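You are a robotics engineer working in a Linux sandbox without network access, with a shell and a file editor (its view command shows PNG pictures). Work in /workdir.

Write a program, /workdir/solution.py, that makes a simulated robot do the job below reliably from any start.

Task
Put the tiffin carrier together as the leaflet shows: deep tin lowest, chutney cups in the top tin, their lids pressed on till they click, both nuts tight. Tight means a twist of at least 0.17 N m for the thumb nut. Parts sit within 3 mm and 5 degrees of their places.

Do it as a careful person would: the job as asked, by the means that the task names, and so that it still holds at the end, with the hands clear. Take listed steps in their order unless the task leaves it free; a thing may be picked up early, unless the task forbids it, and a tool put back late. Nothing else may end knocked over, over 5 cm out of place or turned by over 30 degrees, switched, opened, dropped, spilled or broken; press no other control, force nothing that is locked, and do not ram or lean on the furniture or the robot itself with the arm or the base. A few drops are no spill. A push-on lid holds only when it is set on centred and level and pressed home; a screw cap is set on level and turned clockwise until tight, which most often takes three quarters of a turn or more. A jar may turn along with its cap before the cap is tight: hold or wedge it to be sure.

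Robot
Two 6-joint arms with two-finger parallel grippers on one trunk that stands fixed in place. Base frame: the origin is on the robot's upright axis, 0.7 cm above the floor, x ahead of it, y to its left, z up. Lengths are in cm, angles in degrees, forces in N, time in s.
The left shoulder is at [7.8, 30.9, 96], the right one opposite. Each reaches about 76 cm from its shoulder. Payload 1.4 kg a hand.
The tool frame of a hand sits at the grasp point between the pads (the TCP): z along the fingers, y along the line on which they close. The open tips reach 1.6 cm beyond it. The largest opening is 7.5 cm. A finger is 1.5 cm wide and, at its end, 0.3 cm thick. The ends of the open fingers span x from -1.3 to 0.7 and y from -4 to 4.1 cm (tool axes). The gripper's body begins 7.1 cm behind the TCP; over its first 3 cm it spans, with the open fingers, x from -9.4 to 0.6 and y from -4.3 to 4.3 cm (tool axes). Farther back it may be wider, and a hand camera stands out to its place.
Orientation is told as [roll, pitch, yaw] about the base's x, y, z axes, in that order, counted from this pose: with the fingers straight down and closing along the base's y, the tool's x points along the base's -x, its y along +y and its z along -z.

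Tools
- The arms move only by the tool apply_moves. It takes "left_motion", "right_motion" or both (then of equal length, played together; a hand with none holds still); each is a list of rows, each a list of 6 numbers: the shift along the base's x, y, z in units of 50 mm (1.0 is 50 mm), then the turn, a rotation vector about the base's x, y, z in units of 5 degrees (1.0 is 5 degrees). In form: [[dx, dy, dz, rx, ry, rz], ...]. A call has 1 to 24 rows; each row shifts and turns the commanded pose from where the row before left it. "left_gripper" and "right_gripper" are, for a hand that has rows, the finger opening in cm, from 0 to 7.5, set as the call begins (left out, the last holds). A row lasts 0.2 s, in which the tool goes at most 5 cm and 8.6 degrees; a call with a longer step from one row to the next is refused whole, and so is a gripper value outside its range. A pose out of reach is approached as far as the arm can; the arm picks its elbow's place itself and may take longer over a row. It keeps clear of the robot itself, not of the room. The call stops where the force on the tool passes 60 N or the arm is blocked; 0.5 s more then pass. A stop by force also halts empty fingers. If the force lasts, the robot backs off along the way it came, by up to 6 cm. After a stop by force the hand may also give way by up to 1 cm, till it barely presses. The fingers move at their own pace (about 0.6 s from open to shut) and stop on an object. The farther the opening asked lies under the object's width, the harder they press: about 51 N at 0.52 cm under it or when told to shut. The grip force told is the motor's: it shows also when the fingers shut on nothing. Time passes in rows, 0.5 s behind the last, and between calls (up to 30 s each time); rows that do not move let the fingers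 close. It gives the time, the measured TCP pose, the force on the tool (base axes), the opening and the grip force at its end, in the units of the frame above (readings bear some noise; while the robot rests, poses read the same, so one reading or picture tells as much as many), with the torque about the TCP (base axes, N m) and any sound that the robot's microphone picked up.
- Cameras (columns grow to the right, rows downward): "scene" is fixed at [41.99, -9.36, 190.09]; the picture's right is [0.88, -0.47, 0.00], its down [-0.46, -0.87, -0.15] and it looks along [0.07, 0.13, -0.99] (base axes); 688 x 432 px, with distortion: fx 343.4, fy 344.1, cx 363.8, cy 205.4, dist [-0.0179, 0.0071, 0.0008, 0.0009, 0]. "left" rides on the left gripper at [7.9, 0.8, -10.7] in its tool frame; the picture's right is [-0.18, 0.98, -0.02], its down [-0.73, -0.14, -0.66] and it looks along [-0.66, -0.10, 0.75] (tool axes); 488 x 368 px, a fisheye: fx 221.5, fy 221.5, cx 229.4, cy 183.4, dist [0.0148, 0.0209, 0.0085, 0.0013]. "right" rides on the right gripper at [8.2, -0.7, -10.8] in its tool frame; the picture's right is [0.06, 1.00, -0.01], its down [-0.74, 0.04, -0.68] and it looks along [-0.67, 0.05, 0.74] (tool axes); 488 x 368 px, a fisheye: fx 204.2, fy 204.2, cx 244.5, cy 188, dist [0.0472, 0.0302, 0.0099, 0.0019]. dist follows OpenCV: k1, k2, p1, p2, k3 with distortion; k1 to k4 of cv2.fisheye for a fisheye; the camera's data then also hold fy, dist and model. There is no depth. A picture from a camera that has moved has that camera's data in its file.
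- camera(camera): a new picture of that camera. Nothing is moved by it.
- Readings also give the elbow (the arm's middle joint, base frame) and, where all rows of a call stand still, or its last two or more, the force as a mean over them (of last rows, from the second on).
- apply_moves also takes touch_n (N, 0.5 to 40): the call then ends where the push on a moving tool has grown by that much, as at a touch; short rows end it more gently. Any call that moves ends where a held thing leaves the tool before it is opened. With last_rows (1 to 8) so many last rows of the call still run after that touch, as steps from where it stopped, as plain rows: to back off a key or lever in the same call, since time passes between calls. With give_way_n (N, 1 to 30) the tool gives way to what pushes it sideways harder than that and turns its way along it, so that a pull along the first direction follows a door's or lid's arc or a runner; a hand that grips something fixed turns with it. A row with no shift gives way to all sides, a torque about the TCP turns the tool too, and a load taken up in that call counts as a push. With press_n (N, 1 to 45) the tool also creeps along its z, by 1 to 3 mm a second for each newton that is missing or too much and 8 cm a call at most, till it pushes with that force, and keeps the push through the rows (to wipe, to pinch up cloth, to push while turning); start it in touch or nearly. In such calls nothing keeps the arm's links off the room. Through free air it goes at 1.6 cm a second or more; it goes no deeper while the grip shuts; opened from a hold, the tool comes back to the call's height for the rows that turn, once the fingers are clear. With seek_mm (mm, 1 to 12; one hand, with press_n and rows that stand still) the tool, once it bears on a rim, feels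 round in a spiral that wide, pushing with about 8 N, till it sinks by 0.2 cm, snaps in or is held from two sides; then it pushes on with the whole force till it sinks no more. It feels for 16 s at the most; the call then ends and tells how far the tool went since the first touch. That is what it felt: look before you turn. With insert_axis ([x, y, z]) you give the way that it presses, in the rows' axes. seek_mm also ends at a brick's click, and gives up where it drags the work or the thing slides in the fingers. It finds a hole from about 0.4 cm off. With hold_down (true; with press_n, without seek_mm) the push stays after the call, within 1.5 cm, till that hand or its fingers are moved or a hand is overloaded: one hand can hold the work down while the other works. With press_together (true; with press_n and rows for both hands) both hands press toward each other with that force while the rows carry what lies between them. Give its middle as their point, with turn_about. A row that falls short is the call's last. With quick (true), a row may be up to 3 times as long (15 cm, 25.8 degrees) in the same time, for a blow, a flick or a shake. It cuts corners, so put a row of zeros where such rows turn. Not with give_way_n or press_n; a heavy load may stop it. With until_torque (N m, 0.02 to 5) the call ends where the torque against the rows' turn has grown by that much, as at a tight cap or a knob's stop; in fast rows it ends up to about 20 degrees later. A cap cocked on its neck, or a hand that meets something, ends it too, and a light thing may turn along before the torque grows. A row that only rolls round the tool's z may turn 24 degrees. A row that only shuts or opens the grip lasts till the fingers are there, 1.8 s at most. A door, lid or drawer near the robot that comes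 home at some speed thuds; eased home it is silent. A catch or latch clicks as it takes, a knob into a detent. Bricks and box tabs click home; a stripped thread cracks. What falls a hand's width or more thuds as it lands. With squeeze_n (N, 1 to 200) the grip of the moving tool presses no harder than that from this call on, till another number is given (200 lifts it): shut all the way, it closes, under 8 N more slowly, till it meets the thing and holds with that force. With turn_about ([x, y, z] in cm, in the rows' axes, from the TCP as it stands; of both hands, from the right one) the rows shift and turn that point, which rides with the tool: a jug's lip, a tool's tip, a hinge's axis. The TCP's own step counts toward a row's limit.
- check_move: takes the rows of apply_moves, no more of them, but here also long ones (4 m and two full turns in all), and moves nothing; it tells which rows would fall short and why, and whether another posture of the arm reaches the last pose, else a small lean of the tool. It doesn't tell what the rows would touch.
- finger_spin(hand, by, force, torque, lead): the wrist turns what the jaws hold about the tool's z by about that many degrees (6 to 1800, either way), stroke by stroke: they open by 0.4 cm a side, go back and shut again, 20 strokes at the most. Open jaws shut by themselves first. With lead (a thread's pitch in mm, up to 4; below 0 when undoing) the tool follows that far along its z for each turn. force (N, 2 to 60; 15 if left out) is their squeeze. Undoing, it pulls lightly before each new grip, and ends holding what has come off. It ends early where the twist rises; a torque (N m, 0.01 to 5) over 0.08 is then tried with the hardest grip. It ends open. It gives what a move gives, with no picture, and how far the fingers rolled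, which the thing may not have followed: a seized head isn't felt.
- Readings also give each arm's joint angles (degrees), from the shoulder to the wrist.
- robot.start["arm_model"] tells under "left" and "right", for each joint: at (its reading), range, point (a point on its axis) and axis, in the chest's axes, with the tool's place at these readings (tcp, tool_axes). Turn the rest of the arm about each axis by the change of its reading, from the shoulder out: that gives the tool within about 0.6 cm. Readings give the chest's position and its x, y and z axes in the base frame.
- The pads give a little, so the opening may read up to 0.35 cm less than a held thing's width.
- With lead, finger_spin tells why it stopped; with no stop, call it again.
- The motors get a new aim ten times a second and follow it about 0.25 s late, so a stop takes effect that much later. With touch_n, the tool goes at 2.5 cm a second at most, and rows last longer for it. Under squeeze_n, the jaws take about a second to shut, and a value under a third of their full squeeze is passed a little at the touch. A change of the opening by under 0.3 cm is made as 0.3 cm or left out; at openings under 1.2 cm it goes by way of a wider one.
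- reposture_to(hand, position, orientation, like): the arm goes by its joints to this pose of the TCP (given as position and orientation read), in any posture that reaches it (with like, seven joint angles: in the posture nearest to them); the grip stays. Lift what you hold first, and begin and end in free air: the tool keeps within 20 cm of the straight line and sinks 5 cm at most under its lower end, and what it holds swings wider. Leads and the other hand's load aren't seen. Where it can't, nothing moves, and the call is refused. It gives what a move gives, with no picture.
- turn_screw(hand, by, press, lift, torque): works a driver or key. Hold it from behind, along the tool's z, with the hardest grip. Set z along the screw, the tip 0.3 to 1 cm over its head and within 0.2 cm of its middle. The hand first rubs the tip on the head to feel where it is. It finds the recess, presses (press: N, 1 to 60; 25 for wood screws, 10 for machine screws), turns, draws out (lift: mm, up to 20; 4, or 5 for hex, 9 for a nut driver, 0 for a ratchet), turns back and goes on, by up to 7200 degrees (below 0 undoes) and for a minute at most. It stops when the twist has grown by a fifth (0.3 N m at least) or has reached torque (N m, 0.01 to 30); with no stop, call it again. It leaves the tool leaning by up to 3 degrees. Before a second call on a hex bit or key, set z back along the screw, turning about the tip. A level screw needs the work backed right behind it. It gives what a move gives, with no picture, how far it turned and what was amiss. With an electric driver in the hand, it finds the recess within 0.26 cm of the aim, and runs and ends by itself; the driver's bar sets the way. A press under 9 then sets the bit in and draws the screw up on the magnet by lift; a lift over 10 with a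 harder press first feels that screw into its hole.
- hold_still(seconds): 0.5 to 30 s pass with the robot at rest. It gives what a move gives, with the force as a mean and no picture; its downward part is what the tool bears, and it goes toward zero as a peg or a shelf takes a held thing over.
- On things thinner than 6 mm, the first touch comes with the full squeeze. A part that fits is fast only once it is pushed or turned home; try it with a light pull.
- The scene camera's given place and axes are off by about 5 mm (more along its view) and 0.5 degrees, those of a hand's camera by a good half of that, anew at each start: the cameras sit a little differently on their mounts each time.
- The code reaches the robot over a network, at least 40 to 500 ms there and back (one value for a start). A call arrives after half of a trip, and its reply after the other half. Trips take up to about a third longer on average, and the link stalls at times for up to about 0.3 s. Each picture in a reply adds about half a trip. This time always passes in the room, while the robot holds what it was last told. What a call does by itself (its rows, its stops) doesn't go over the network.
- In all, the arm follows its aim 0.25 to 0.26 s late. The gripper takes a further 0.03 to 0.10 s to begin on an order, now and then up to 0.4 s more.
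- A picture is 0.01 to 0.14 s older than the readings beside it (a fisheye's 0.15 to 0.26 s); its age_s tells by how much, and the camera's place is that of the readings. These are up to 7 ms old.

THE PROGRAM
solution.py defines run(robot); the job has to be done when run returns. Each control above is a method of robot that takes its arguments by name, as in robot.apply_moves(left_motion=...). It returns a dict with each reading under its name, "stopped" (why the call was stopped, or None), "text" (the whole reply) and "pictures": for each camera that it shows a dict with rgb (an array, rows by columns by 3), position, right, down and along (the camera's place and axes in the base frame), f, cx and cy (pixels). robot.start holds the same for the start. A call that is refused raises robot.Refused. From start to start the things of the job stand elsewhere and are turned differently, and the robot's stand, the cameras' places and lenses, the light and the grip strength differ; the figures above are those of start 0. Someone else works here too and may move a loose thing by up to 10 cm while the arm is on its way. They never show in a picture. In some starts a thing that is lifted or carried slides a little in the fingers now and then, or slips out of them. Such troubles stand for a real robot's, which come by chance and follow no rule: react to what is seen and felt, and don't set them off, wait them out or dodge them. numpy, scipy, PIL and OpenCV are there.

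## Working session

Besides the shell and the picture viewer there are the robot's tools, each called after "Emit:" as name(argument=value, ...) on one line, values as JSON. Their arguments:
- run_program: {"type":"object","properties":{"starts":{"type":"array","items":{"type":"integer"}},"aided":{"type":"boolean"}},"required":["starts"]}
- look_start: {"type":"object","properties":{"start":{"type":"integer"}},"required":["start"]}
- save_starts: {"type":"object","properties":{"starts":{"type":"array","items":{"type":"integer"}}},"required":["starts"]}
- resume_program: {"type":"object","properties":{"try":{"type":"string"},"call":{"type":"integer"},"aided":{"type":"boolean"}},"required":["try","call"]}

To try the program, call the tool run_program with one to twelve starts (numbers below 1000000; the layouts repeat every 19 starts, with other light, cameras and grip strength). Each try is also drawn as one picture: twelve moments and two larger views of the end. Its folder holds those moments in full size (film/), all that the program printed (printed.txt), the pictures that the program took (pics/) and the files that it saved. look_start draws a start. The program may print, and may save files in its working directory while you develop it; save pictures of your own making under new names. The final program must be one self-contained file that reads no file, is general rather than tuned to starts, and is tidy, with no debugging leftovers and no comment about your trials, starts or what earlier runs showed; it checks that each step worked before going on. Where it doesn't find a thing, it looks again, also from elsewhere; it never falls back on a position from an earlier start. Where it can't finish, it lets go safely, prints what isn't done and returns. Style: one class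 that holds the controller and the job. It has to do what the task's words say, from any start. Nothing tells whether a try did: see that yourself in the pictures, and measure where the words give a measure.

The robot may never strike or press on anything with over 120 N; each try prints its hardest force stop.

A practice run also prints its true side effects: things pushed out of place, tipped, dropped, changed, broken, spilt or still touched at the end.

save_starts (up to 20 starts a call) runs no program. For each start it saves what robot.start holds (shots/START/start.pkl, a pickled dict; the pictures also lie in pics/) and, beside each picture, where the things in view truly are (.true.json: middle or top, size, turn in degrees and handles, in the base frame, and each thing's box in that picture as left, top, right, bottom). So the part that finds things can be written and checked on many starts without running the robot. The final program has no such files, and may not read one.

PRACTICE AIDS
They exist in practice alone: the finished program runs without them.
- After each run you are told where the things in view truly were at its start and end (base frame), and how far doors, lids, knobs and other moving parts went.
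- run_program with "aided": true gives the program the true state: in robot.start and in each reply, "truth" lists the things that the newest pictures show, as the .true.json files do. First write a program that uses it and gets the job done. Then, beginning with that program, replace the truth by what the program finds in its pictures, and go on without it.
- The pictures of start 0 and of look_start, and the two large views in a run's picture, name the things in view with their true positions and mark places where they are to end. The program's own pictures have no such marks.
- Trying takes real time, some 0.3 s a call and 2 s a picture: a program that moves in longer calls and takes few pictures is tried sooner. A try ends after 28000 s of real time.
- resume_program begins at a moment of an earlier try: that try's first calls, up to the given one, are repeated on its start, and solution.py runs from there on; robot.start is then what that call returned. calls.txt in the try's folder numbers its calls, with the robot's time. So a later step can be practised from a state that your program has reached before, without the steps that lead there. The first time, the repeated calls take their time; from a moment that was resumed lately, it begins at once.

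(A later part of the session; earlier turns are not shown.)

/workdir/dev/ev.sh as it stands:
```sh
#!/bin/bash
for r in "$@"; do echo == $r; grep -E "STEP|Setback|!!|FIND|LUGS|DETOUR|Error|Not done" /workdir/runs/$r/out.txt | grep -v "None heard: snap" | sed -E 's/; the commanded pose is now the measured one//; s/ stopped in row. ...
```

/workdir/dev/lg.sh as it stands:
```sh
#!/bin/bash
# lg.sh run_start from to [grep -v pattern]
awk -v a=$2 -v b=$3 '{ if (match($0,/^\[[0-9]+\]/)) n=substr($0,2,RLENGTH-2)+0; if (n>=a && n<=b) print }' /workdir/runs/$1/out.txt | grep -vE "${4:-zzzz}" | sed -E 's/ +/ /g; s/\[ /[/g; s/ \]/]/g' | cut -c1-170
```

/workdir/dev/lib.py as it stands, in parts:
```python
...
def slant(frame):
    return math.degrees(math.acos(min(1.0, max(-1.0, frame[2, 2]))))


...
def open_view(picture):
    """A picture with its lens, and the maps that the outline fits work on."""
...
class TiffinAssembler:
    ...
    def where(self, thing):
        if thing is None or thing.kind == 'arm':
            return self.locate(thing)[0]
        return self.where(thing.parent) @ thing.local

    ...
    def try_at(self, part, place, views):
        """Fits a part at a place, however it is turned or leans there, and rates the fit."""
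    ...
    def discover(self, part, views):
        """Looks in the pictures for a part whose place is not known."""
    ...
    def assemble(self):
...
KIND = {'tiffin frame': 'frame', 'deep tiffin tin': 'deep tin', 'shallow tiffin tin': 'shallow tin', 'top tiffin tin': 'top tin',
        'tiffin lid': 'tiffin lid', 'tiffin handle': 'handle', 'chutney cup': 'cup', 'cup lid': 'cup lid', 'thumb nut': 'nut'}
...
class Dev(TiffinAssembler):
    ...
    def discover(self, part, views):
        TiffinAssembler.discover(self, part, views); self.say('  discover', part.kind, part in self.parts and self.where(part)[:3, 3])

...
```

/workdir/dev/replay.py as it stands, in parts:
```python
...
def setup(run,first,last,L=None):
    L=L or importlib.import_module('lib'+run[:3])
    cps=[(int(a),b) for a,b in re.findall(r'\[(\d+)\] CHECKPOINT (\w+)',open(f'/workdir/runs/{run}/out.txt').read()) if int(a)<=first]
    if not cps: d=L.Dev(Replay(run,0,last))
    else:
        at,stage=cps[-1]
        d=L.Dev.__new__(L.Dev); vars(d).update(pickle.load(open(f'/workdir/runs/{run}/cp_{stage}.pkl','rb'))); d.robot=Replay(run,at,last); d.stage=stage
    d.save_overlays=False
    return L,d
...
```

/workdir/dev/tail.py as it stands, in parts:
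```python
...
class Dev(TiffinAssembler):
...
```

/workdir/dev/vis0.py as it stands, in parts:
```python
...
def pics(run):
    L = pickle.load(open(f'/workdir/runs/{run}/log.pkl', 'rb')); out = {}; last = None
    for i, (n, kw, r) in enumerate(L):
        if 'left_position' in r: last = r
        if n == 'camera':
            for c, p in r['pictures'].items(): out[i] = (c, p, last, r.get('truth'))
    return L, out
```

```bash
cd /workdir/dev; cat all32.sh; cat t32.py; cat mk_surveys.py; cat t74.py | head -40; cat t77.py | head -40; ls /tmp/ol_* ; bash ev.sh 033_start101 033_start108 033_start106 | head -70
```

```text
export OMP_NUM_THREADS=1; K=$(ls ../surveys | sed 's/.pkl//' | sort -n); python t32.py $(echo "$K" | awk 'NR%2') > /tmp/a.txt & python t32.py $(echo "$K" | awk 'NR%2==0') > /tmp/b.txt; wait; cat /tmp/a.txt /tmp/b.txt | grep -v discover | tr '\n' ';'; echo; python t33.py
from sv import *
for k in map(int, sys.argv[1:]):
    d, views = survey(k); t0 = time.time(); rows = []
    def rated(part, *a):
        rating = Dev.try_at(d, part, *a)
        T = d.where(part); name, e, t = nearest(d, carry(T, HEIGHT[part.kind] / 2 * UP)); rows.append((k, part.kind, name, rating, np.zeros(1), T[:3, 3])); return rating
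    d.try_at = rated; d.discover_all(views); bad = [p.kind + ' missing' for p in d.kit if p not in d.parts]
    for p in d.parts:
        T = d.where(p); name, e, t = nearest(d, carry(T, HEIGHT[p.kind] / 2 * UP)); yaw = wrapped(bearing(T[:3, 0]) - t['yaw'], 360 if p.kind == 'top tin' else 180) * (RADIUS[p.kind] > 5)
        if name != p.kind or abs(yaw) > 4 or abs(slant(T) - t['tilt']) > 5: bad.append('%s is %s yaw %.0f tilt %.0f/%d' % (p.kind, name, yaw, slant(T), t['tilt']))
    print(k, '%.0fs' % (time.time() - t0), len(rows), d.shares[-1], *bad); pickle.dump(rows, open('/tmp/rows_%d.pkl' % k, 'wb'))
    if d.frame in d.parts:
        d.map_ground(views); im = np.dstack([128 + 127 * d.wood] * 3); im[d.inland < 0, 0] = 255; im[d.inland < 0, 1:] *= .5; cv2.imwrite('/tmp/wood_%02d.png' % k, im[::-1, ::-1].astype(np.uint8))
# rebuild survey.pkl from older runs' logs and pictures
from lib import *
import glob, sys
from PIL import Image
class Rep:
    def __init__(s, run):
        s.L = pickle.load(open(run + '/log.pkl', 'rb')); files = sorted(glob.glob(run + '/pics/*.png'))
        for c in ('left', 'right', 'scene'): s.L[0][2]['pictures'][c]['rgb'] = np.array(Image.open(run + '/pics/000_%s.png' % c).convert('RGB'))
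        files = files[3:]; s.cams = [i for i, e in enumerate(s.L) if e[0] == 'camera'][:11]
        for i, f in zip(s.cams, files):
            c = s.L[i][1]['camera']; assert c in f; s.L[i][2]['pictures'][c]['rgb'] = np.array(Image.open(f).convert('RGB'))
        s.start = s.L[0][2]; s.log = [0]
    def camera(s, camera): return s.L[s.i][2]
os.makedirs('/workdir/surveys', exist_ok=True)
for run in glob.glob('/workdir/runs/026_*') + [f for f in glob.glob('/workdir/runs/027_*') if 'start28' not in f] + glob.glob('/workdir/runs/011_*')+ glob.glob('/workdir/runs/010_start15'):
    r = Rep(run); d = Dev(r); d.save_overlays = False; pics = []; truth = {}
    for i in range(1, r.cams[-1] + 1):
        n, kw, rep = r.L[i]; r.i = i
        if n == 'camera':
            arm = {'left': d.left, 'right': d.right}.get(kw['camera']); v = d.take_picture(arm)
            if arm: d.fit_fingers(v)
            for t in rep['truth']: truth[(t['name'], tuple(t['centre']))] = t
            if i > 2: pics.append(dict(pic=rep['pictures'][kw['camera']], arm=arm, angles=getattr(v, 'angles', 0), reading=getattr(v, 'reading', 0), depth=v.depth.astype(np.float16)))
        else:
            for a in d.arms: d.read_arm(a, rep)
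    state = {k: v for k, v in vars(d).items() if k not in ('robot', 'pending')}
    pickle.dump((state, pics, list(truth.values())), open('/workdir/surveys/%s.pkl' % run.split('start')[1], 'wb')); print(run, len(pics), len(truth), pics[0]['arm'])
from ol import *
from lib import *
import sys
for a in (1602,1860):
    d=start('033_start112',a); vs=next(looks(d,a+3)); S=d.snapshot()
    print(a,[x.angles.round() for x in d.arms])
    for s,r in ((0,0),(.15,.4),(.3,.8),(.6,1.5)):
        d.restore(S)
        for x in d.arms: d.covariance[x.drift,x.drift]+=spreads(s,s,r,r)**2
        sh=[d.study([v],[p for p in d.parts if p.parent in (None,d.frame)])[0] for v in vs]; sl=d.study(vs,[d.right.load])[0]
        print(s,np.array(sh),'%.2f'%sl,[(d.mean[x.drift]*[1,1,1,57,57,57]) for x in d.arms],'rel',err(d,d.right.load)-err(d,d.frame))
from cp import *
d=load('033_start108/cp_12'); arm=d.right; print(arm.limits.ravel(), arm.foot, d.table)
for r in (28,34,40,46,52,58):
    row=[]
    for aside in (0,30,60,90,-30,-60,-90):
        ok=[t for t in range(-60,80,3) if d.ease(arm,tip_pose(arm.foot*[1,1,0]+r*heading(10)+(d.table+0.5)*UP,10+aside,t),3,[obstacle(np.eye(4), np.array([(0, 0, 0, 200, d.table - 9, d.table-.1)]))],4)<99]
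        row.append((ok[0],ok[-1]) if ok else None)
    print(r,row)
/tmp/ol_030_start74_959.pkl
/tmp/ol_030_start75_866.pkl
/tmp/ol_032_start91_173.pkl
/tmp/ol_033_start112_1602.pkl
/tmp/ol_033_start112_1860.pkl
== 033_start101
[456] STEP 6 put_cup [2] t=645
Setback: the fingers missed the cup
[670] STEP 8 put_cup [0] t=949
Setback: the cup does not go into its place
      5 Setback: no hand can take the cup to its place
== 033_start108
[385] STEP 5 thread ['top tin'] t=428
[417]  !! stopped in row 4 (left hand): the held thing left the tool stopped in row 4 (left hand): the held th
Setback: stopped in row 4 (left hand): the held thing left the tool
[1181] STEP 13 thread ['handle'] t=1284
[1210]  !!
Setback: stopped in row 7 (right hand): the held thing left the tool
[1257] FIND AGAIN handle
[1304] FIND AGAIN handle
Setback: the fingers missed the handle
Setback: no hand can take the handle to its place
Setback: the handle is not to be seen on the carrier
[2688] STEP 17 tighten_nut ['right'] t=3325
Setback: the nut is not to be seen on the carrier
[2825] STEP 18 inspect [] t=3513
      6 Setback: the handle does not sit right
== 033_start106
[245] STEP 3 thread ['deep tin'] t=268
[274]  !! stopped in row 5 (left hand): the held thing left the tool stopped in row 5 (left hand): the held th
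Setback: stopped in row 5 (left hand): the held thing left the tool
[826] STEP 9 close_cup [2] t=849
[855]  !! stopped in row 23 (right hand): the held thing left the tool stopped in row 23 (right hand): the hel
Setback: stopped in row 23 (right hand): the held thing left the tool
Setback: the cup lid is not to be seen on the carrier
      3 Setback: no hand can take the cup lid to its place
Setback: the cup lid is not to be seen on the carrier
```

```bash
cd /workdir/dev; cat sv.py | head -30; cat mont.py; ls ../runs/033_start101/ | grep ov_1[01] | tr '\n' ' '; echo; ls ../runs/033_start108/ | grep ov_1[2-4] | tr '\n' ' '; bash lg.sh 033_start101 1100 1150 | cut -c1-150 | tail -32
```

```text
from lib import *
import glob, sys
class R: log=[0]; truth=None
def survey(k):
    state, pics, truth = pickle.load(open(f'/workdir/surveys/{k}.pkl', 'rb'))
    d = Dev.__new__(Dev); vars(d).update(state); d.robot = R(); d.robot.truth = truth; views = []; d.wood = np.zeros(GRID.shape[:2]); d.inland = d.wood + 9; d.kit = [Record(key=key, kind=kind, parent=None, local=np.eye(4), ids=d.unknowns(np.zeros(6))) for key, kind in enumerate(KIT)]; d.frame = d.kit[0]
    for p in pics:
        v = open_view(p['pic']); v.arm, v.angles, v.reading, v.depth, v.fits = p['arm'], p['angles'], p['reading'], p['depth'].astype(float), {}; views.append(v)
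    return d, views
KS = sorted(int(f.split('/')[-1][:-4]) for f in glob.glob('/workdir/surveys/*.pkl'))
def nearest(d, place):
    if d.frame in d.parts and len(d.parts) > 1: place = place - d.where(d.frame)[:3, 3] + [t for t in d.robot.truth if t['name'] == 'tiffin frame'][0]['centre']
    t = min([t for t in d.robot.truth if t['name'] in KIND], key=lambda t: norm(place[:2] - t['centre'][:2])); e = norm(place[:2] - t['centre'][:2])
    return (KIND[t['name']] if e < 2.2 else '-'), e, t
import sys
from PIL import Image
def mont(files, out, cols=2, scale=1.5, crop=None):
    ims=[Image.open(f).convert('RGB') for f in files]
    if crop: ims=[i.crop(crop) for i in ims]
    ims=[i.resize((int(i.width*scale),int(i.height*scale)),Image.BICUBIC) for i in ims]
    w=max(i.width for i in ims);h=max(i.height for i in ims)
    W=Image.new('RGB',(w*cols,h*((len(ims)+cols-1)//cols)))
    for k,i in enumerate(ims): W.paste(i,(w*(k%cols),h*(k//cols)))
    W.save(out)
if __name__=='__main__':
    out,cols,scale=sys.argv[1],int(sys.argv[2]),float(sys.argv[3])
    a=sys.argv[4:];crop=None
    if ',' in a[0]: crop=tuple(map(int,a[0].split(',')));a=a[1:]
    mont(a,out,cols,scale,crop)
ov_1023.jpg ov_1024.jpg ov_1038.jpg ov_1039.jpg ov_1082.jpg ov_1083.jpg ov_1088.jpg ov_1108.jpg ov_1112.jpg ov_1115.jpg ov_1118.jpg ov_1121.jpg ov_1124.jpg ov_1127.jpg ov_1131.jpg ov_1134.jpg ov_1137.jpg ov_1140.jpg ov_1143.jpg ov_1146.jpg ov_1149.jpg ov_1152.jpg ov_1155.jpg ov_1158.jpg ov_1161.jpg ov_1165.jpg ov_1168.jpg ov_1171.jpg ov_1174.jpg ov_1177.jpg ov_1180.jpg ov_1183.jpg ov_1186.jpg ov_1189.jpg ov_1192.jpg ov_1195.jpg ov_1199.jpg 
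ov_1209.jpg ov_1217.jpg ov_1220.jpg ov_1223.jpg ov_1226.jpg ov_1229.jpg ov_1232.jpg ov_1236.jpg ov_1239.jpg ov_1242.jpg ov_1245.jpg ov_1248.jpg ov_1252.jpg ov_1257.jpg ov_1261.jpg ov_1264.jpg ov_1267.jpg ov_1268.jpg ov_1271.jpg ov_1274.jpg ov_1277.jpg ov_1280.jpg ov_1283.jpg ov_1287.jpg ov_1290.jpg ov_1293.jpg ov_1296.jpg ov_1299.jpg ov_1304.jpg ov_1308.jpg ov_1311.jpg ov_1314.jpg ov_1315.jpg ov_1318.jpg ov_1321.jpg ov_1324.jpg ov_1327.jpg ov_1330.jpg ov_1334.jpg ov_1337.jpg ov_1340.jpg ov_1343.jpg ov_1346.jpg ov_1351.jpg ov_1362.jpg ov_1386.jpg ov_1389.jpg ov_1392.jpg ov_1395.jpg ov_1398.jpg ov_1401.jpg ov_1405.jpg ov_1408.jpg ov_1411.jpg ov_1414.jpg ov_1417.jpg ov_1421.jpg ov_1424.jpg ov_1427.jpg ov_1430.jpg ov_1433.jpg ov_1436.jpg ov_1439.jpg ov_1443.jpg ov_1446.jpg ov_1449.jpg ov_1452.jpg ov_1455.jpg ov_1459.jpg ov_1462.jpg ov_1465.jpg ov_1468.jpg ov_1471.jpg ov_1474.jpg ov_1477.jpg ov_1481.jpg ov_1484.jpg ov_1487.jpg ov_1490.jpg ov_1493.jpg ov_1497.jpg [1144] plan cup 9 None 0.0s
[1144] plan cup 9 left cost 2.9 tilt 43 0.1s
[1144] plan cup 9 None 0.0s
[1144] plan cup 9 left cost 2.9 tilt 43 0.2s
[1144] plan cup 9 None 0.0s
[1144] plan cup 9 left cost 3.4 tilt 49 0.1s
[1144] plan cup 9 None 0.0s
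[1144] plan cup 9 left cost 2.9 tilt 37 0.2s
[1144] plan cup 9 None 0.0s
[1144] plan cup 9 left cost 3.0 tilt 43 0.3s
[1144] plan cup 9 None 0.0s
[1144] plan cup 9 left cost 2.9 tilt 37 0.2s
[1144] plan cup 9 None 0.0s
[1144] plan cup 9 left cost 3.6 tilt 54 0.2s
[1144] plan cup 9 None 0.0s
[1144] plan cup 9 left cost 2.9 tilt 43 0.3s
[1144] plan cup 9 None 0.0s
[1144] plan cup 9 left cost 2.9 tilt 37 0.2s
[1144] plan cup 9 None 0.0s
[1144] plan cup 9 left cost 3.6 tilt 54 0.2s
[1144] plan cup 9 None 0.0s
[1144] plan cup 9 left cost 2.9 tilt 37 0.2s
[1144] plan cup 9 None 0.0s
[1144] plan cup 9 left cost 2.9 tilt 43 0.1s
[1144] plan cup 9 None 0.0s
[1144] plan cup 9 left cost 3.8 tilt 54 0.1s
[1144] plan cup 9 None 0.0s
[1144] plan cup 9 left cost 3.4 tilt 49 0.1s
[1144] plan cup 9 None 0.0s
[1144] plan cup 9 left cost 3.9 tilt 54 0.2s
[1144] plan cup 9 None 0.0s
Setback: no hand can take the cup to its place
```

```bash
cd /workdir/dev; ls ../runs/033_start101/ | grep ov_00 | head -3; python mont.py /tmp/m.png 2 0.62 380,120,1180,720 ../runs/033_start101/ov_0003.jpg ../runs/033_start101/ov_1112.jpg ../runs/033_start108/ov_0003.jpg ../runs/033_start108/ov_1217.jpg; bash lg.sh 033_start101 1080 1145 plan | cut -c1-150 | tail -22
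```

```text
ov_0004.jpg
ov_0007.jpg
ov_0010.jpg
[1083] follow frame 0.13/1223 0.21/1117 0.51/1301 moved [0.07 1.25 -0.] [-0. 0. 1.] 
[1083] follow cup 0.02/54 0.02/56 moved [0. 0. 0.] [0. 0. 0.] FAILED
[1083] seat error cup [1.14 0.59] z/s 11.05
[1083] cup true [47.0, 10.3, 85.3] 17.0 1 err [1.2 -2.8 -0.21] yaw -6.7 tilt 0.6
[1083] frame true [46.2, 10.9, 80.9] -76.0 0 err [-0.15 0.13 -0.22] yaw -0.7 tilt 0.1
Setback: the cup does not go into its place
[1088] follow cup 0.54/48 0.44/38 moved [-0.28 0.13 -0.03] [0. 0.1 0.2] 
[1103] lower 0.19 of 1.50 in 15 calls miss [0.67 -0.05] lag [0.76 0.12 1.15]
[1108] follow cup 0.43/46 0.45/46 0.49/65 0.51/60 moved [-0.12 0.45 -0.57] [-0.3 2. -0.2] 
[1144] follow frame 0.49/4332 0.49/4316 0.49/4315 moved [-0. 0. -0.] [-0. -0. -0.1] 
[1144] follow tiffin lid 0.48/1370 0.48/1369 moved [0. 0. 0.01] [-0. -0. -0.] 
[1144] follow handle 0.70/931 0.68/931 moved [-0.01 -0.02 -0.01] [0.1 0.1 -0.1] 
[1144] follow cup lid 0.84/235 moved [-0.02 -0.01 0.01] [0.1 -0. 0.] 
[1144] follow cup lid 0.86/288 moved [-0.01 -0. 0.] [0.1 -0.1 0.] 
[1144] follow cup lid 0.87/227 moved [0. -0.01 -0.] [0.1 -0. 0.] 
[1144] follow cup 0.04/247 0.16/244 moved [0. 0. 0.] [0. 0. 0.] FAILED
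[1144] follow nut 0.78/222 moved [-0. 0. -0.01] [0. -0. 0.] 
[1144] follow nut 0.66/246 0.67/246 moved [-0. -0. -0.03] [-0. -0.1 -0.] 
[1144] discover cup [62.4 -15.62 75.]
Setback: no hand can take the cup to its placeTraceback (most recent call last):
  File "/workdir/dev/mont.py", line 15, in <module>
    mont(a,out,cols,scale,crop)
    ~~~~^^^^^^^^^^^^^^^^^^^^^^^
  File "/workdir/dev/mont.py", line 4, in mont
    ims=[Image.open(f).convert('RGB') for f in files]
         ~~~~~~~~~~^^^
    fp = builtins.open(filename, "rb")
FileNotFoundError: [Errno 2] No such file or directory: '../runs/033_start101/ov_0003.jpg'
```

View /tmp/m.png

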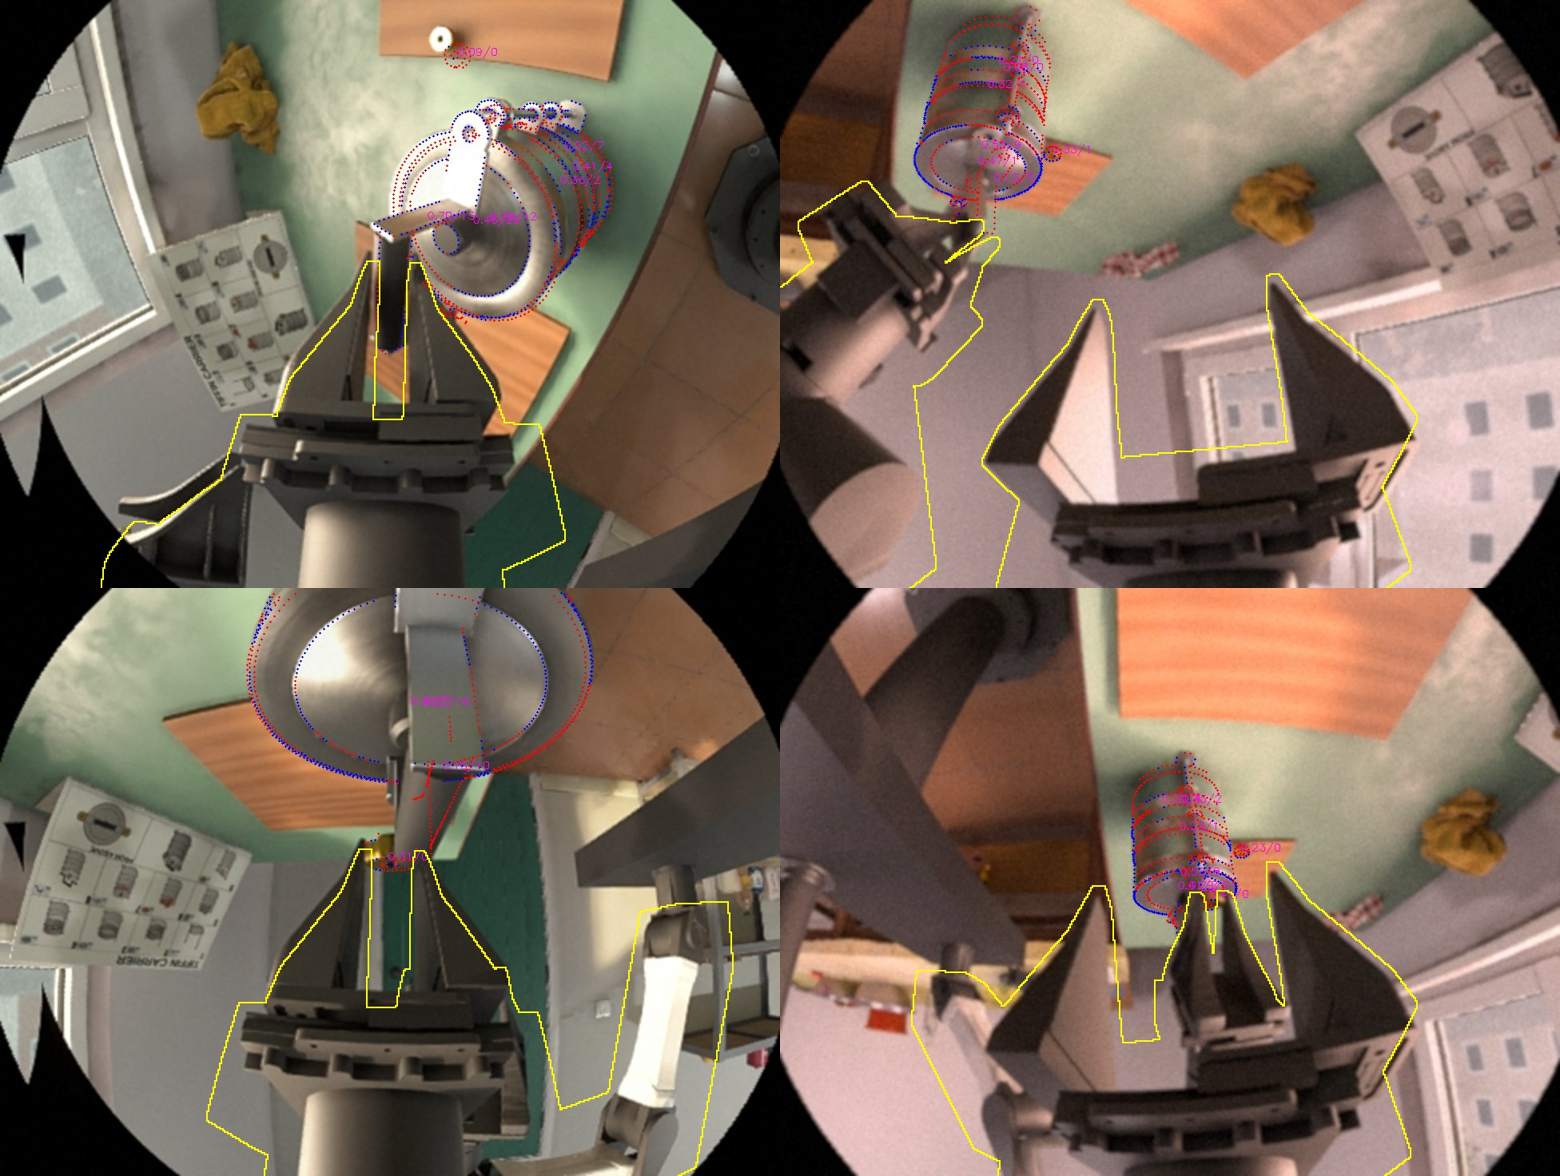

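```bash
cd /workdir/dev; rm /tmp/m.png; for r in 101 108; do ls ../runs/033_start$r/pics | grep scene | head -5 | tr '\n' ' '; done; echo; A=$(ls ../runs/033_start101/pics/*scene.png | sort -t/ -k5 -n); B=$(ls ../runs/033_start108/pics/*scene.png| sort -t/ -k5 -n); python mont.py /tmp/m.png 2 1.5 200,60,560,340 $(echo "$A" | sed -n '2p;4p') $(echo "$B" | sed -n '2p;4p')
```

```text
000_scene.json 000_scene.png 005_scene.json 005_scene.png 1174_scene.json 000_scene.json 000_scene.png 007_scene.json 007_scene.png 1276_scene.json 
```

View /tmp/m.png

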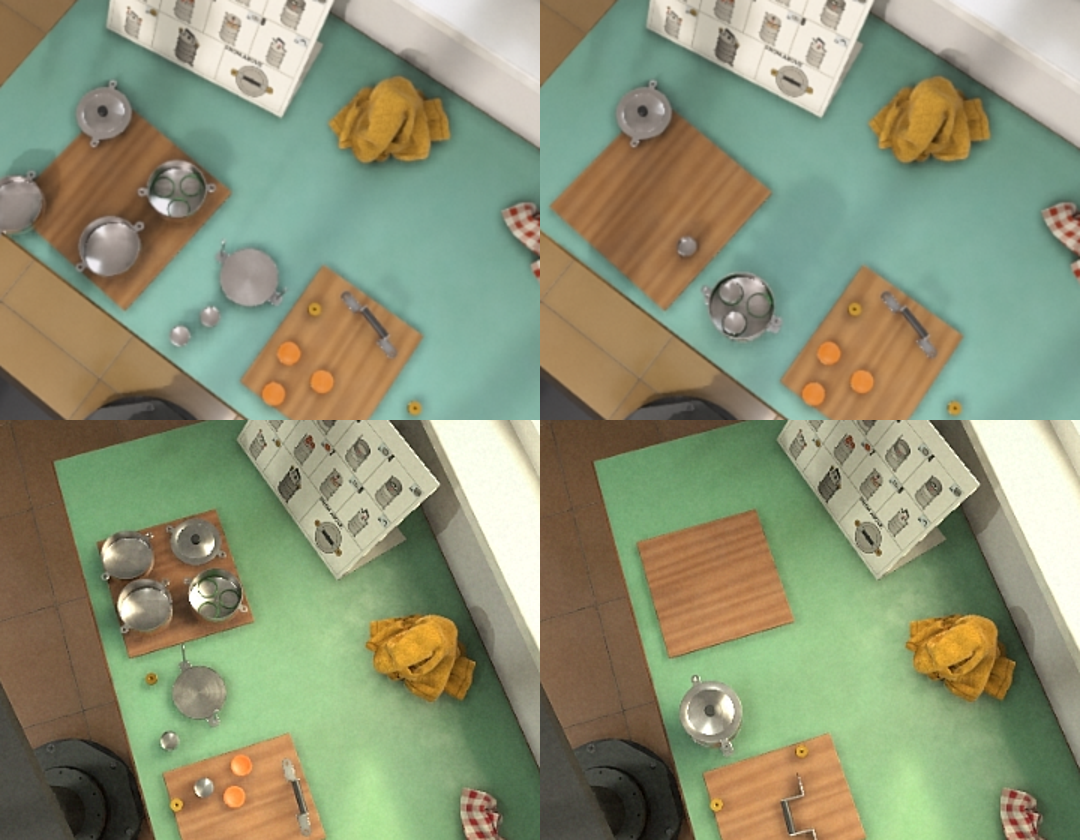

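```bash
cd /workdir/dev; cat > lost.py <<'EOF'
"""lost.py RUN CALL : dumps the state at the first discover_all at or after CALL (replayed with the run's own code)"""
from replay import *
import numpy as np
def dump(run,first):
    L,d=setup(run,first,first+80); L.Dev.say=lambda *a:None; old=L.Dev.discover_all
    def da(self,views):
        if len(self.robot.log)-1<first: return old(self,views)
        for a in self.arms: a.surfaces={}
        state={k:v for k,v in vars(self).items() if k not in('robot','pending')}
        vs=[(v.i,self.robot.pics[v.i],list(self.robot.log[v.i][2]['pictures'].values())[0],v.arm,getattr(v,'angles',0),getattr(v,'reading',0),v.depth.astype('float16')) for v in views]
        truth=[t for v in views for t in self.robot.log[v.i][2].get('truth',[])]
        pickle.dump((state,vs,truth),open(f'/workdir/lost/{run}_{first}.pkl','wb')); print(run,len(self.robot.log)-1,[p.kind for p in self.kit if p not in self.parts]); raise Done
    L.Dev.discover_all=da
    if first<60:
        import cv2
        for c in ('left','right','scene'): pass
    try: d.assemble()
    except Done: pass
    L.Dev.discover_all=old
def load(name):
    import lib
    class R: log=[0]; truth=None
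    state,vs,truth=pickle.load(open(f'/workdir/lost/{name}.pkl','rb'))
    d=lib.Dev.__new__(lib.Dev); vars(d).update(state); d.robot=R(); d.robot.truth=truth; views=[]
    for i,f,pic,arm,angles,reading,depth in vs:
        v=lib.open_view({**pic,'rgb':cv2.imread(f)[...,::-1].copy()}); v.i,v.arm,v.angles,v.reading,v.depth,v.fits=i,arm,angles,reading,depth.astype(float),{}; views.append(v)
    return d,views
if __name__=='__main__':
    os.makedirs('/workdir/lost',exist_ok=True)
    for a in sys.argv[2:]: dump(sys.argv[1],int(a))
EOF
export OMP_NUM_THREADS=1; grep -h "discover" ../runs/033_*/out.txt ../runs/032_*/out.txt | grep -v '^\[[0-9][0-9]\]' | wc -l; grep "discover" ../runs/033_*/out.txt ../runs/032_*/out.txt ../runs/030_*/out.txt| grep -v ':\[[0-9][0-9]\]' | sed 's/..\/runs\///; s/\/out.txt//' | cut -c1-70 | head -40; time (python lost.py 033_start101 1144 & python lost.py 033_start108 1250; wait)
```

```text
51
033_start101:[526]   discover cup [ 45.41 -20.12  73.87]
033_start101:[1144]   discover cup [ 62.4  -15.62  75.  ]
033_start104:[1254]   discover nut [ 56.5  -16.96  73.84]
033_start104:[1686]   discover frame False
033_start104:[1686]   discover frame False
033_start104:[1720]   discover frame False
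033_start104:[1720]   discover frame False
033_start104:[1754]   discover frame False
033_start104:[1754]   discover frame False
033_start104:[1788]   discover frame False
033_start104:[1788]   discover frame False
033_start104:[1822]   discover frame False
033_start104:[1822]   discover frame False
033_start104:[1856]   discover frame False
033_start104:[1856]   discover frame False
033_start104:[1890]   discover frame False
033_start104:[1890]   discover frame False
033_start104:[1924]   discover frame False
033_start104:[1924]   discover frame False
033_start104:[1958]   discover frame False
033_start104:[1958]   discover frame False
033_start106:[312]   discover deep tin [56.09 27.36 74.6 ]
033_start106:[893]   discover cup lid False
033_start106:[931]   discover cup lid False
033_start108:[454]   discover top tin [61.65 16.78 73.78]
033_start108:[1249]   discover handle False
033_start108:[1267]   discover handle False
033_start108:[1300]   discover handle False
033_start108:[1314]   discover handle False
033_start108:[1347]   discover handle False
033_start108:[1494]   discover handle False
033_start108:[2768]   discover nut False
033_start110:[473]   discover cup [ 34.67 -38.63  74.33]
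033_start110:[645]   discover cup [ 33.45 -22.71  74.36]
033_start112:[366]   discover cup lid [ 44.83 -11.07  74.44]
033_start112:[1658]   discover handle [ 49.48 -18.5   74.96]
033_start112:[2855]   discover nut False
033_start95:[719]   discover cup lid [ 59.23 -33.44  73.61]
033_start95:[2055]   discover frame False
033_start95:[2055]   discover frame False
Setback: stopped in row 7 (right hand): the held thing left the tool; the commanded pose is now the measured one
033_start108 1267 ['handle']
Setback: the cup does not go into its place
033_start101 1144 ['cup']
real	0m31.450s
user	0m45.670s
sys	0m0.546s
```

```bash
cd /workdir/dev; export OMP_NUM_THREADS=1; (python lost.py 033_start108 1249 1300 >/dev/null & python lost.py 033_start95 2055; wait); bash lg.sh 033_start95 2000 2100 plan | cut -c1-150 | tail -22; cat > t78.py <<'EOF'
from lost import *
from lib import *
d,views=load(sys.argv[1]); part=[p for p in d.kit if p not in d.parts][0]
print({(t['name'],tuple(t['centre']),t['yaw'],t['tilt']) for t in d.robot.truth if KIND.get(t['name'])==part.kind}, d.table)
def rated(part,place,*a):
    r=Dev.try_at(d,part,place,*a); print(place[:2],'%.2f'%r,d.shares[-2:],d.where(part)[:3,3],'%.0f'%slant(d.where(part))); return r
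d.try_at=rated; t=time.time(); d.discover(part,views); print(time.time()-t)
EOF
python t78.py 033_start101_1144
```

```text
Setback: the fingers missed the lug
033_start95 2055 ['frame', 'top tin', 'tiffin lid', 'deep tin', 'shallow tin', 'handle', 'cup lid', 'cup lid', 'cup lid', 'cup', 'cup', 'cup', 'nut', 'nut']
[2000] follow frame 0.15/537 0.29/520 0.40/507 moved [0.95 3.06 -0.01] [0. -0. 2.1] 
[2008] follow frame 0.15/449 0.44/293 0.26/430 moved [0.26 0.78 -0.] [0. 0. 2.4] 
[2016] shut 0.0 38.9
Setback: the fingers missed the lug
[2055] follow frame 0.06/5911 0.06/5547 0.18/5974 moved [0. 0. 0.] [0. 0. 0.] FAILED
[2055] discover frame False
[2055] discover frame False
[2089] follow frame 0.04/4742 0.05/4513 0.06/4320 moved [0. 0. 0.] [0. 0. 0.] FAILED
[2089] discover frame [54.22 10.24 73.32]
[2093] follow frame 0.46/723 0.41/472 0.27/582 moved [0.03 0.1 -0.07] [0. 0. 0.3] 
[2099] follow frame 0.45/738 0.48/589 0.30/543 moved [-0.13 0.23 -0.01] [0. -0. 0.3] 
{('chutney cup', (43.2, 10.3, 84.6), 50.0, 0), ('chutney cup', (49.6, 26.7, 75.4), 37.0, 0), ('chutney cup', (47.0, 14.0, 84.6), -167.0, 0)} 73.01603585599979
[49.5 27. ] 0.55 ['0.55/154', '0.60/49'] [49.47 27.03 73.57] 2
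[ 36.5 -52.5] 0.19 ['0.19/51', '0.00/0'] [ 36.5  -52.5   73.42] 0
[41.   -4.75] -0.71 ['0.36/213', '0.38/109'] [41.68 -7.73 74.55] 18
[ 36.75 -13.5 ] 0.13 ['0.13/190', '0.14/47'] [ 36.75 -13.5   73.42] 0
[ 36.75 -18.  ] 0.14 ['0.14/192', '0.13/47'] [ 36.75 -18.    73.42] 0
[ 61.5 -15.5] 0.55 ['0.55/62', '0.35/85'] [ 62.4  -15.62  75.  ] 44
[ 41.  -20.5] 0.06 ['0.25/175', '0.22/43'] [ 41.7  -21.19  73.28] 35
[ 63.25 -21.25] 0.21 ['0.25/84', '0.14/152'] [ 63.42 -21.08  73.6 ] 16
[0]   discover cup [ 62.4  -15.62  75.  ]
2.155120849609375
```

```bash
cd /workdir/dev; export OMP_NUM_THREADS=1; bash lg.sh 033_start95 1940 2100 plan | cut -c1-170 | grep -v "shut\|lower" | head -30; cat tr.py | head -12; python tr.py 033_start95 "tiffin frame" 1700 2100 | tail -12; cat ../src/j_screw.py
```

```text
[1949] stroke 6.45 36 [0.08 0.14 0.11 0.23 0.23 0.17 0.23 0.19 0.11 0.17 0.2 0.22 0.21 0.18 0.28 0.29 0.2 0.21 0.2 0.24 0.22 0.26] w 2.35
[1954] follow frame 0.36/918 0.37/908 0.37/890 moved [-0.06 -0.03 0.] [-0. -0. -0.6] 
[1980] stroke 6.75 28 [0.16 0.22 0.21 0.3 0.22 0.19 0.11 0.29 0.3 0.29 0.25 0.29 0.26 0.31 0.28 0.28 0.35 0.35 0.34 0.33 0.37 0.37 0.4 0.47] w 2.38
[1990] follow frame 0.27/1611 0.38/1570 0.35/1556 moved [0.01 0.57 -0.] [-0. 0. -2.9] 
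[1991] CHECKPOINT 15
[1991] STEP 16 tighten_nut ['left'] t=2760
[2000] follow frame 0.15/537 0.29/520 0.40/507 moved [0.95 3.06 -0.01] [0. -0. 2.1] 
[2008] follow frame 0.15/449 0.44/293 0.26/430 moved [0.26 0.78 -0.] [0. 0. 2.4] 
Setback: the fingers missed the lug
[2055] follow frame 0.06/5911 0.06/5547 0.18/5974 moved [0. 0. 0.] [0. 0. 0.] FAILED
[2055] discover frame False
[2055] discover frame False
[2089] follow frame 0.04/4742 0.05/4513 0.06/4320 moved [0. 0. 0.] [0. 0. 0.] FAILED
[2089] discover frame [54.22 10.24 73.32]
[2093] follow frame 0.46/723 0.41/472 0.27/582 moved [0.03 0.1 -0.07] [0. 0. 0.3] 
[2099] follow frame 0.45/738 0.48/589 0.30/543 moved [-0.13 0.23 -0.01] [0. -0. 0.3] 
import pickle,sys
L=pickle.load(open(f'/workdir/runs/{sys.argv[1]}/log.pkl','rb')); names=sys.argv[2].split(','); a=int(sys.argv[3]) if sys.argv[3:] else 0; b=int(sys.argv[4]) if sys.argv[4:] else 99999
last=None
for i,(n,kw,rep) in enumerate(L):
    if n=='camera' and a<=i<=b:
        o=' | '.join('%s %s y%d t%d'%(t['name'][-6:],t['centre'],t['yaw'],t['tilt']) for t in rep['truth'] if any(k in t['name'] for k in names) and t['centre'][2]>80)
        if o!=last: print(i,o)
        last=o
2042  frame [54.0, 5.0, 81.5] y-93 t0
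2045  frame [54.1, 5.3, 81.5] y-93 t0
2048  frame [54.1, 5.6, 81.5] y-93 t0
2051  frame [54.2, 5.9, 81.5] y-92 t0
2054  frame [54.2, 6.3, 81.5] y-92 t0
2057  frame [54.4, 9.3, 81.5] y-89 t0
2060  frame [54.5, 9.6, 81.5] y-89 t0
2063  frame [54.5, 9.8, 81.5] y-89 t0
2066  frame [54.5, 10.1, 81.5] y-89 t0
2069  frame [54.5, 10.3, 81.5] y-88 t0
2072  frame [54.5, 10.5, 81.5] y-88 t0
2076  frame [54.5, 10.8, 81.5] y-88 t0

    # ------------------------------------------------------------ turning the nuts

    def plan_stroke(self, arm, nut, screens):
        """The tool's poses along the widest clockwise stroke, in the frame's axes and counted from the nut."""
        centre, obstacles = self.where(nut)[:3, 3], self.obstacles([nut])
        tip = centre + (self.scale * HEIGHT['nut'] - 0.85) * UP
        points, best, best_worth = self.surface(arm, NUT_OPENING), [], -math.inf
        shanks = points[points[:, 2] < 0]  # these must not brush the handle, which would jump off the other rod
        for tilt in TILTS:
            stroke = []
            for azimuth in bearing(centre - arm.foot) + np.arange(90, -91, -STROKE_STEP):
                tool = tip_pose(tip, azimuth, tilt)
                free = (self.spare(arm, tool) > 5 and self.clearance(carry(tool, shanks), obstacles, HANDLE_GAP) >= HANDLE_GAP
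                        and self.clearance(carry(tool, points[::4]), screens, HAND_GAP) >= HAND_GAP)
                stroke = stroke + [inverse(self.nut_axes(nut)) @ tool] if free else []
                worth = min(len(stroke), 47) - tilt / 3
                if len(stroke) > 12 and worth > best_worth:
                    best, best_worth = stroke[-47:], worth
        if not best:
            raise Trouble('there is no room to turn a nut')
        return best[1 - len(best) % 2:]

    def nut_axes(self, nut):
        return self.where(self.frame) @ pose(nut.local[:3, 3])

    def rod(self, arm, z):
        """A point of the rod on an arm's side, in the frame's axes."""
        return self.scale * np.array([math.copysign(SPAN, -arm.mirror * self.where(self.frame)[1, 0]), 0, z])

    def plan_hold(self, arm, screens):
        """The tool's pose, in the frame's axes, at a tin's lug on the arm's side and far from the screens."""
        frame, obstacles, best = self.where(self.frame), self.scenery(arm), None
        for tin, aside, tilt in itertools.product(TINS[:2], range(-24, 25, 6), (50, 57, 65, 75)):
            lug = carry(frame, self.rod(arm, STACK[tin] + MARKS[tin][0, 2] - 0.1))
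            tool = hand_pose(lug, bearing(frame[:3, 3] - lug) + aside, tilt) @ pose([0.15, 0, -0.95])
            if min(self.spare(arm, tool), self.spare(arm, tool @ pose(-4 * UP))) > 5:
                points = carry(tool, self.surface(arm, LUG_OPENING))
                room = self.clearance(points, obstacles, 1)
                cost = (aside / 12) ** 2 + 0.3 / (room + 0.01) + np.mean([20 / (self.clearance(points, [each], 10) + 0.1)
                                                                          for each in screens])
                if room > 0.03 and (best is None or cost < best[0]):
                    best = cost, inverse(frame) @ tool
        if best is None:
            raise Trouble('no hand can hold the carrier')
        return best[1]

    def hold_carrier(self, arm, screens):
        """Takes the carrier by a lug, and turns it square to the robot."""
        hold = self.plan_hold(arm, screens)
        self.set_fingers(arm, LUG_OPENING)
        self.travel(arm, self.where(self.frame) @ hold @ pose(-4 * UP))
        arm.way_back = -4.5 * self.where(arm)[:3, 2]
        for back in (2.2, 1.0, 0.0):
            if back:
                self.check_carrier(self.look([arm]))
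            self.home_in(arm, self.where(self.frame) @ hold @ pose(-back * UP))
        self.set_fingers(arm, 0, squeeze_n=200)
        if abs(arm.width - 2 * TIN.lug) > 0.45:
            raise Trouble('the fingers missed the lug')
        frame = self.where(self.frame)
        askew = wrapped(bearing(frame[:3, 3]) - bearing(frame[:3, 1]), 180)
        if abs(askew) > 6:
            self.glide(arm, frame @ level([0, 0, 0], askew) @ inverse(frame) @ self.where(arm), 0.3)
            self.relax(arm)
            self.frame.local = self.frame.local @ level([0, 0, 0], 0.7 * askew)
        self.check_carrier(self.look([arm]))

    def let_go(self, arm):
        """Frees a hand that holds on to something fixed."""
        self.relax(arm)
        self.set_fingers(arm, min(7.5, arm.width + 1.0))
        self.draw_back(arm)

    def twist(self, arm, centre):
        """The torque that a nut at this place puts up against being screwed down."""
        return (arm.moment + np.cross(self.where(arm)[:3, 3] - centre, arm.force) / 100)[2]

    def feel_stroke(self, arm, nut, aims, centre):
        """Turns a nut step by step until it is tight. Returns how many of the aims that took."""
        twists, done = nut.twists, 0
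        while not nut.fast and done < len(aims) - (1 if twists[-1] > SNUG else 7):
            steps = 1 if twists[-1] > SNUG else 3
            self.send(arm, aims[done + 1:done + steps + 1])
            done += steps
            twists.append(self.twist(arm, centre))
            nut.fast = min(twists[-2:]) > TIGHT or sum(twists[-40:]) > 40 * SLIPPING
        return done

    def screw(self, arm, nut, turns):
        """Screws down a nut until it has made so many turns or is tight, while the other hand holds the carrier."""
        holder = self.other(arm)
        if nut.fast or nut.turned >= turns:
            return
        nut.twists = [0.0]
        self.clear_hands()
        self.hold_carrier(holder, [obstacle(self.nut_axes(nut) @ tool, hand_tubes(NUT_OPENING, arm.mount))
                                   for tool in self.plan_stroke(arm, nut, [])[::6]])
        stroke = self.plan_stroke(arm, nut, self.limbs(holder, 5))
        done = len(stroke) // 2
        self.set_fingers(arm, NUT_OPENING)
        self.travel(arm, self.within_reach(arm, shifted(self.nut_axes(nut) @ stroke[done], 3 * UP)))
        arm.way_back = 3 * UP
        views = self.look(self.arms)
        self.check_carrier(views)
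        if not self.seated(nut, views):
            raise Trouble('a nut is off its rod')
        axes = home = self.nut_axes(nut)
        for height in (1.2, 0):
            self.home_in(arm, shifted(axes @ stroke[done], height * UP), 0.2)
        for _ in range(60):
            self.aim_anew(arm)
            self.send(arm, [self.reading_for(arm, shifted(axes @ tool, 0.15 * UP)) for tool in stroke[:done + 1:2][::-1]])
            self.check_carrier(self.look([arm]))
            axes = self.nut_axes(nut)
            self.home_in(arm, axes @ stroke[0], 0.2)
            # Each stroke drags the carrier a little, so it also leads it back.
            homeward = np.linspace(0, 0.6, len(stroke))[:, None] * (home - axes)[:3, 3] * [1, 1, 0]
            aims = [self.reading_for(arm, shifted(axes @ tool, back - 0.1 * UP)) for tool, back in zip(stroke, homeward)]
            if nut.turned < FREE_TURNS:
                self.set_fingers(arm, 0, squeeze_n=20)
                self.send(arm, aims[2::2])
                done = len(aims) - 1
            else:
                self.set_fingers(arm, 0, squeeze_n=200)
                done = self.feel_stroke(arm, nut, aims, axes[:3, 3])
            if not self.grips(arm, nut):
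                nut.fast = False
                raise Trouble('the fingers slipped off a nut')
            nut.turned += done * STROKE_STEP / 360
            sunk = np.clip(PITCH * done * STROKE_STEP / 360, 0, max(0.0, nut.local[2, 3] - self.scale * STACK['nut']))
            nut.local = shifted(nut.local, -sunk * UP)
            if nut.fast or nut.turned >= turns:
                break
            self.relax(arm)
            self.set_fingers(arm, NUT_OPENING)
        else:
            raise Trouble('a nut does not get tight')
        self.loosen(nut, spreads(0, 0.15, 0, 0))
        self.relax(holder)
        self.let_go(arm)
        self.let_go(holder)
        self.check_carrier(self.look(self.arms))
```

```bash
cd /workdir/dev; cat > t79.py <<'EOF'
import pickle,sys,re
run=sys.argv[1]; L=pickle.load(open(f'/workdir/runs/{run}/log.pkl','rb')); a=int(sys.argv[2]); b=int(sys.argv[3]); last=None; T=0
for i,(n,kw,rep) in enumerate(L):
    T=rep.get('time_s',T)
    if n=='camera' and a<=i<=b:
        o=[(t['centre'][:2],t['yaw']) for t in rep['truth'] if 'frame' in t['name']]
        if o and (last is None or abs(o[0][0][0]-last[0][0])+abs(o[0][0][1]-last[0][1])>float(sys.argv[4])): print(i,'t=%.0f'%T,o[0],end='; '); last=o[0]
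EOF
python t79.py 033_start95 1700 2600 0.5; echo; grep -E "STEP 1[5-9]" ../runs/033_start95/out.txt ../runs/033_start103/out.txt | cut -c18-; grep -n "missed the lug" -B6 -A3 ../runs/033_start103/out.txt | cut -c1-150;  python t79.py 033_start103 1800 2900 0.5
```

```text
1704 t=2311 ([51.8, -4.3], -99.0); 2000 t=2784 ([53.1, -0.4], -99.0); 2008 t=2792 ([53.4, 0.4], -97.0); 2023 t=2814 ([53.6, 2.3], -96.0); 2026 t=2818 ([53.7, 2.7], -95.0); 2032 t=2825 ([53.8, 3.5], -95.0); 2035 t=2829 ([53.9, 3.9], -94.0); 2042 t=2840 ([54.0, 5.0], -93.0); 2048 t=2848 ([54.1, 5.6], -93.0); 2054 t=2855 ([54.2, 6.3], -92.0); 2057 t=2890 ([54.4, 9.3], -89.0); 2063 t=2898 ([54.5, 9.8], -89.0); 2072 t=2909 ([54.5, 10.5], -88.0); 2112 t=2995 ([54.9, 10.9], -82.0); 
95/out.txt:[1529] STEP 15 start_nut ['right', inf] t=2042
95/out.txt:[1991] STEP 16 tighten_nut ['left'] t=2760
95/out.txt:[2229] STEP 17 tighten_nut ['right'] t=3153
95/out.txt:[2300] STEP 18 inspect [] t=3253
95/out.txt:[2314] STEP 19 empty_hands [] t=3289
103/out.txt:[1574] STEP 15 start_nut ['right', inf] t=2034
103/out.txt:[2086] STEP 16 tighten_nut ['left'] t=2819
103/out.txt:[2402] STEP 17 tighten_nut ['right'] t=3279
103/out.txt:[2458] STEP 18 inspect [] t=3365
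103/out.txt:[2472] STEP 19 empty_hands [] t=3402
651-[2086] CHECKPOINT 15
652-[2086] STEP 16 tighten_nut ['left'] t=2819
653-[2091]   plan stroke 114 tilt 43
654-[2096]     follow frame 0.31/549 0.33/425 0.33/554 moved [-0.    0.02  0.  ] [-0. -0.  0.] 
655-[2103]     follow frame 0.33/478 0.26/196 0.31/478 moved [0.01 0.06 0.  ] [-0.   0.  -0.3] 
656-[2115]   shut 0.0 45.7
657:Setback: the fingers missed the lug
658-[2155]     follow frame 0.14/5053 0.12/4964 0.42/5068 moved [-0.21  1.67  0.  ] [-0.   0.   0.2] 
659-[2155]   plan stroke 114 tilt 43
660-[2160]     follow frame 0.40/708 0.41/624 0.20/719 moved [ 0.    0.01 -0.  ] [ 0. -0.  0.] 
1806 t=2434 ([44.5, 0.9], -91.0); 2084 t=2816 ([44.8, 1.5], -90.0); 2096 t=2847 ([44.7, 3.3], -90.0); 
```

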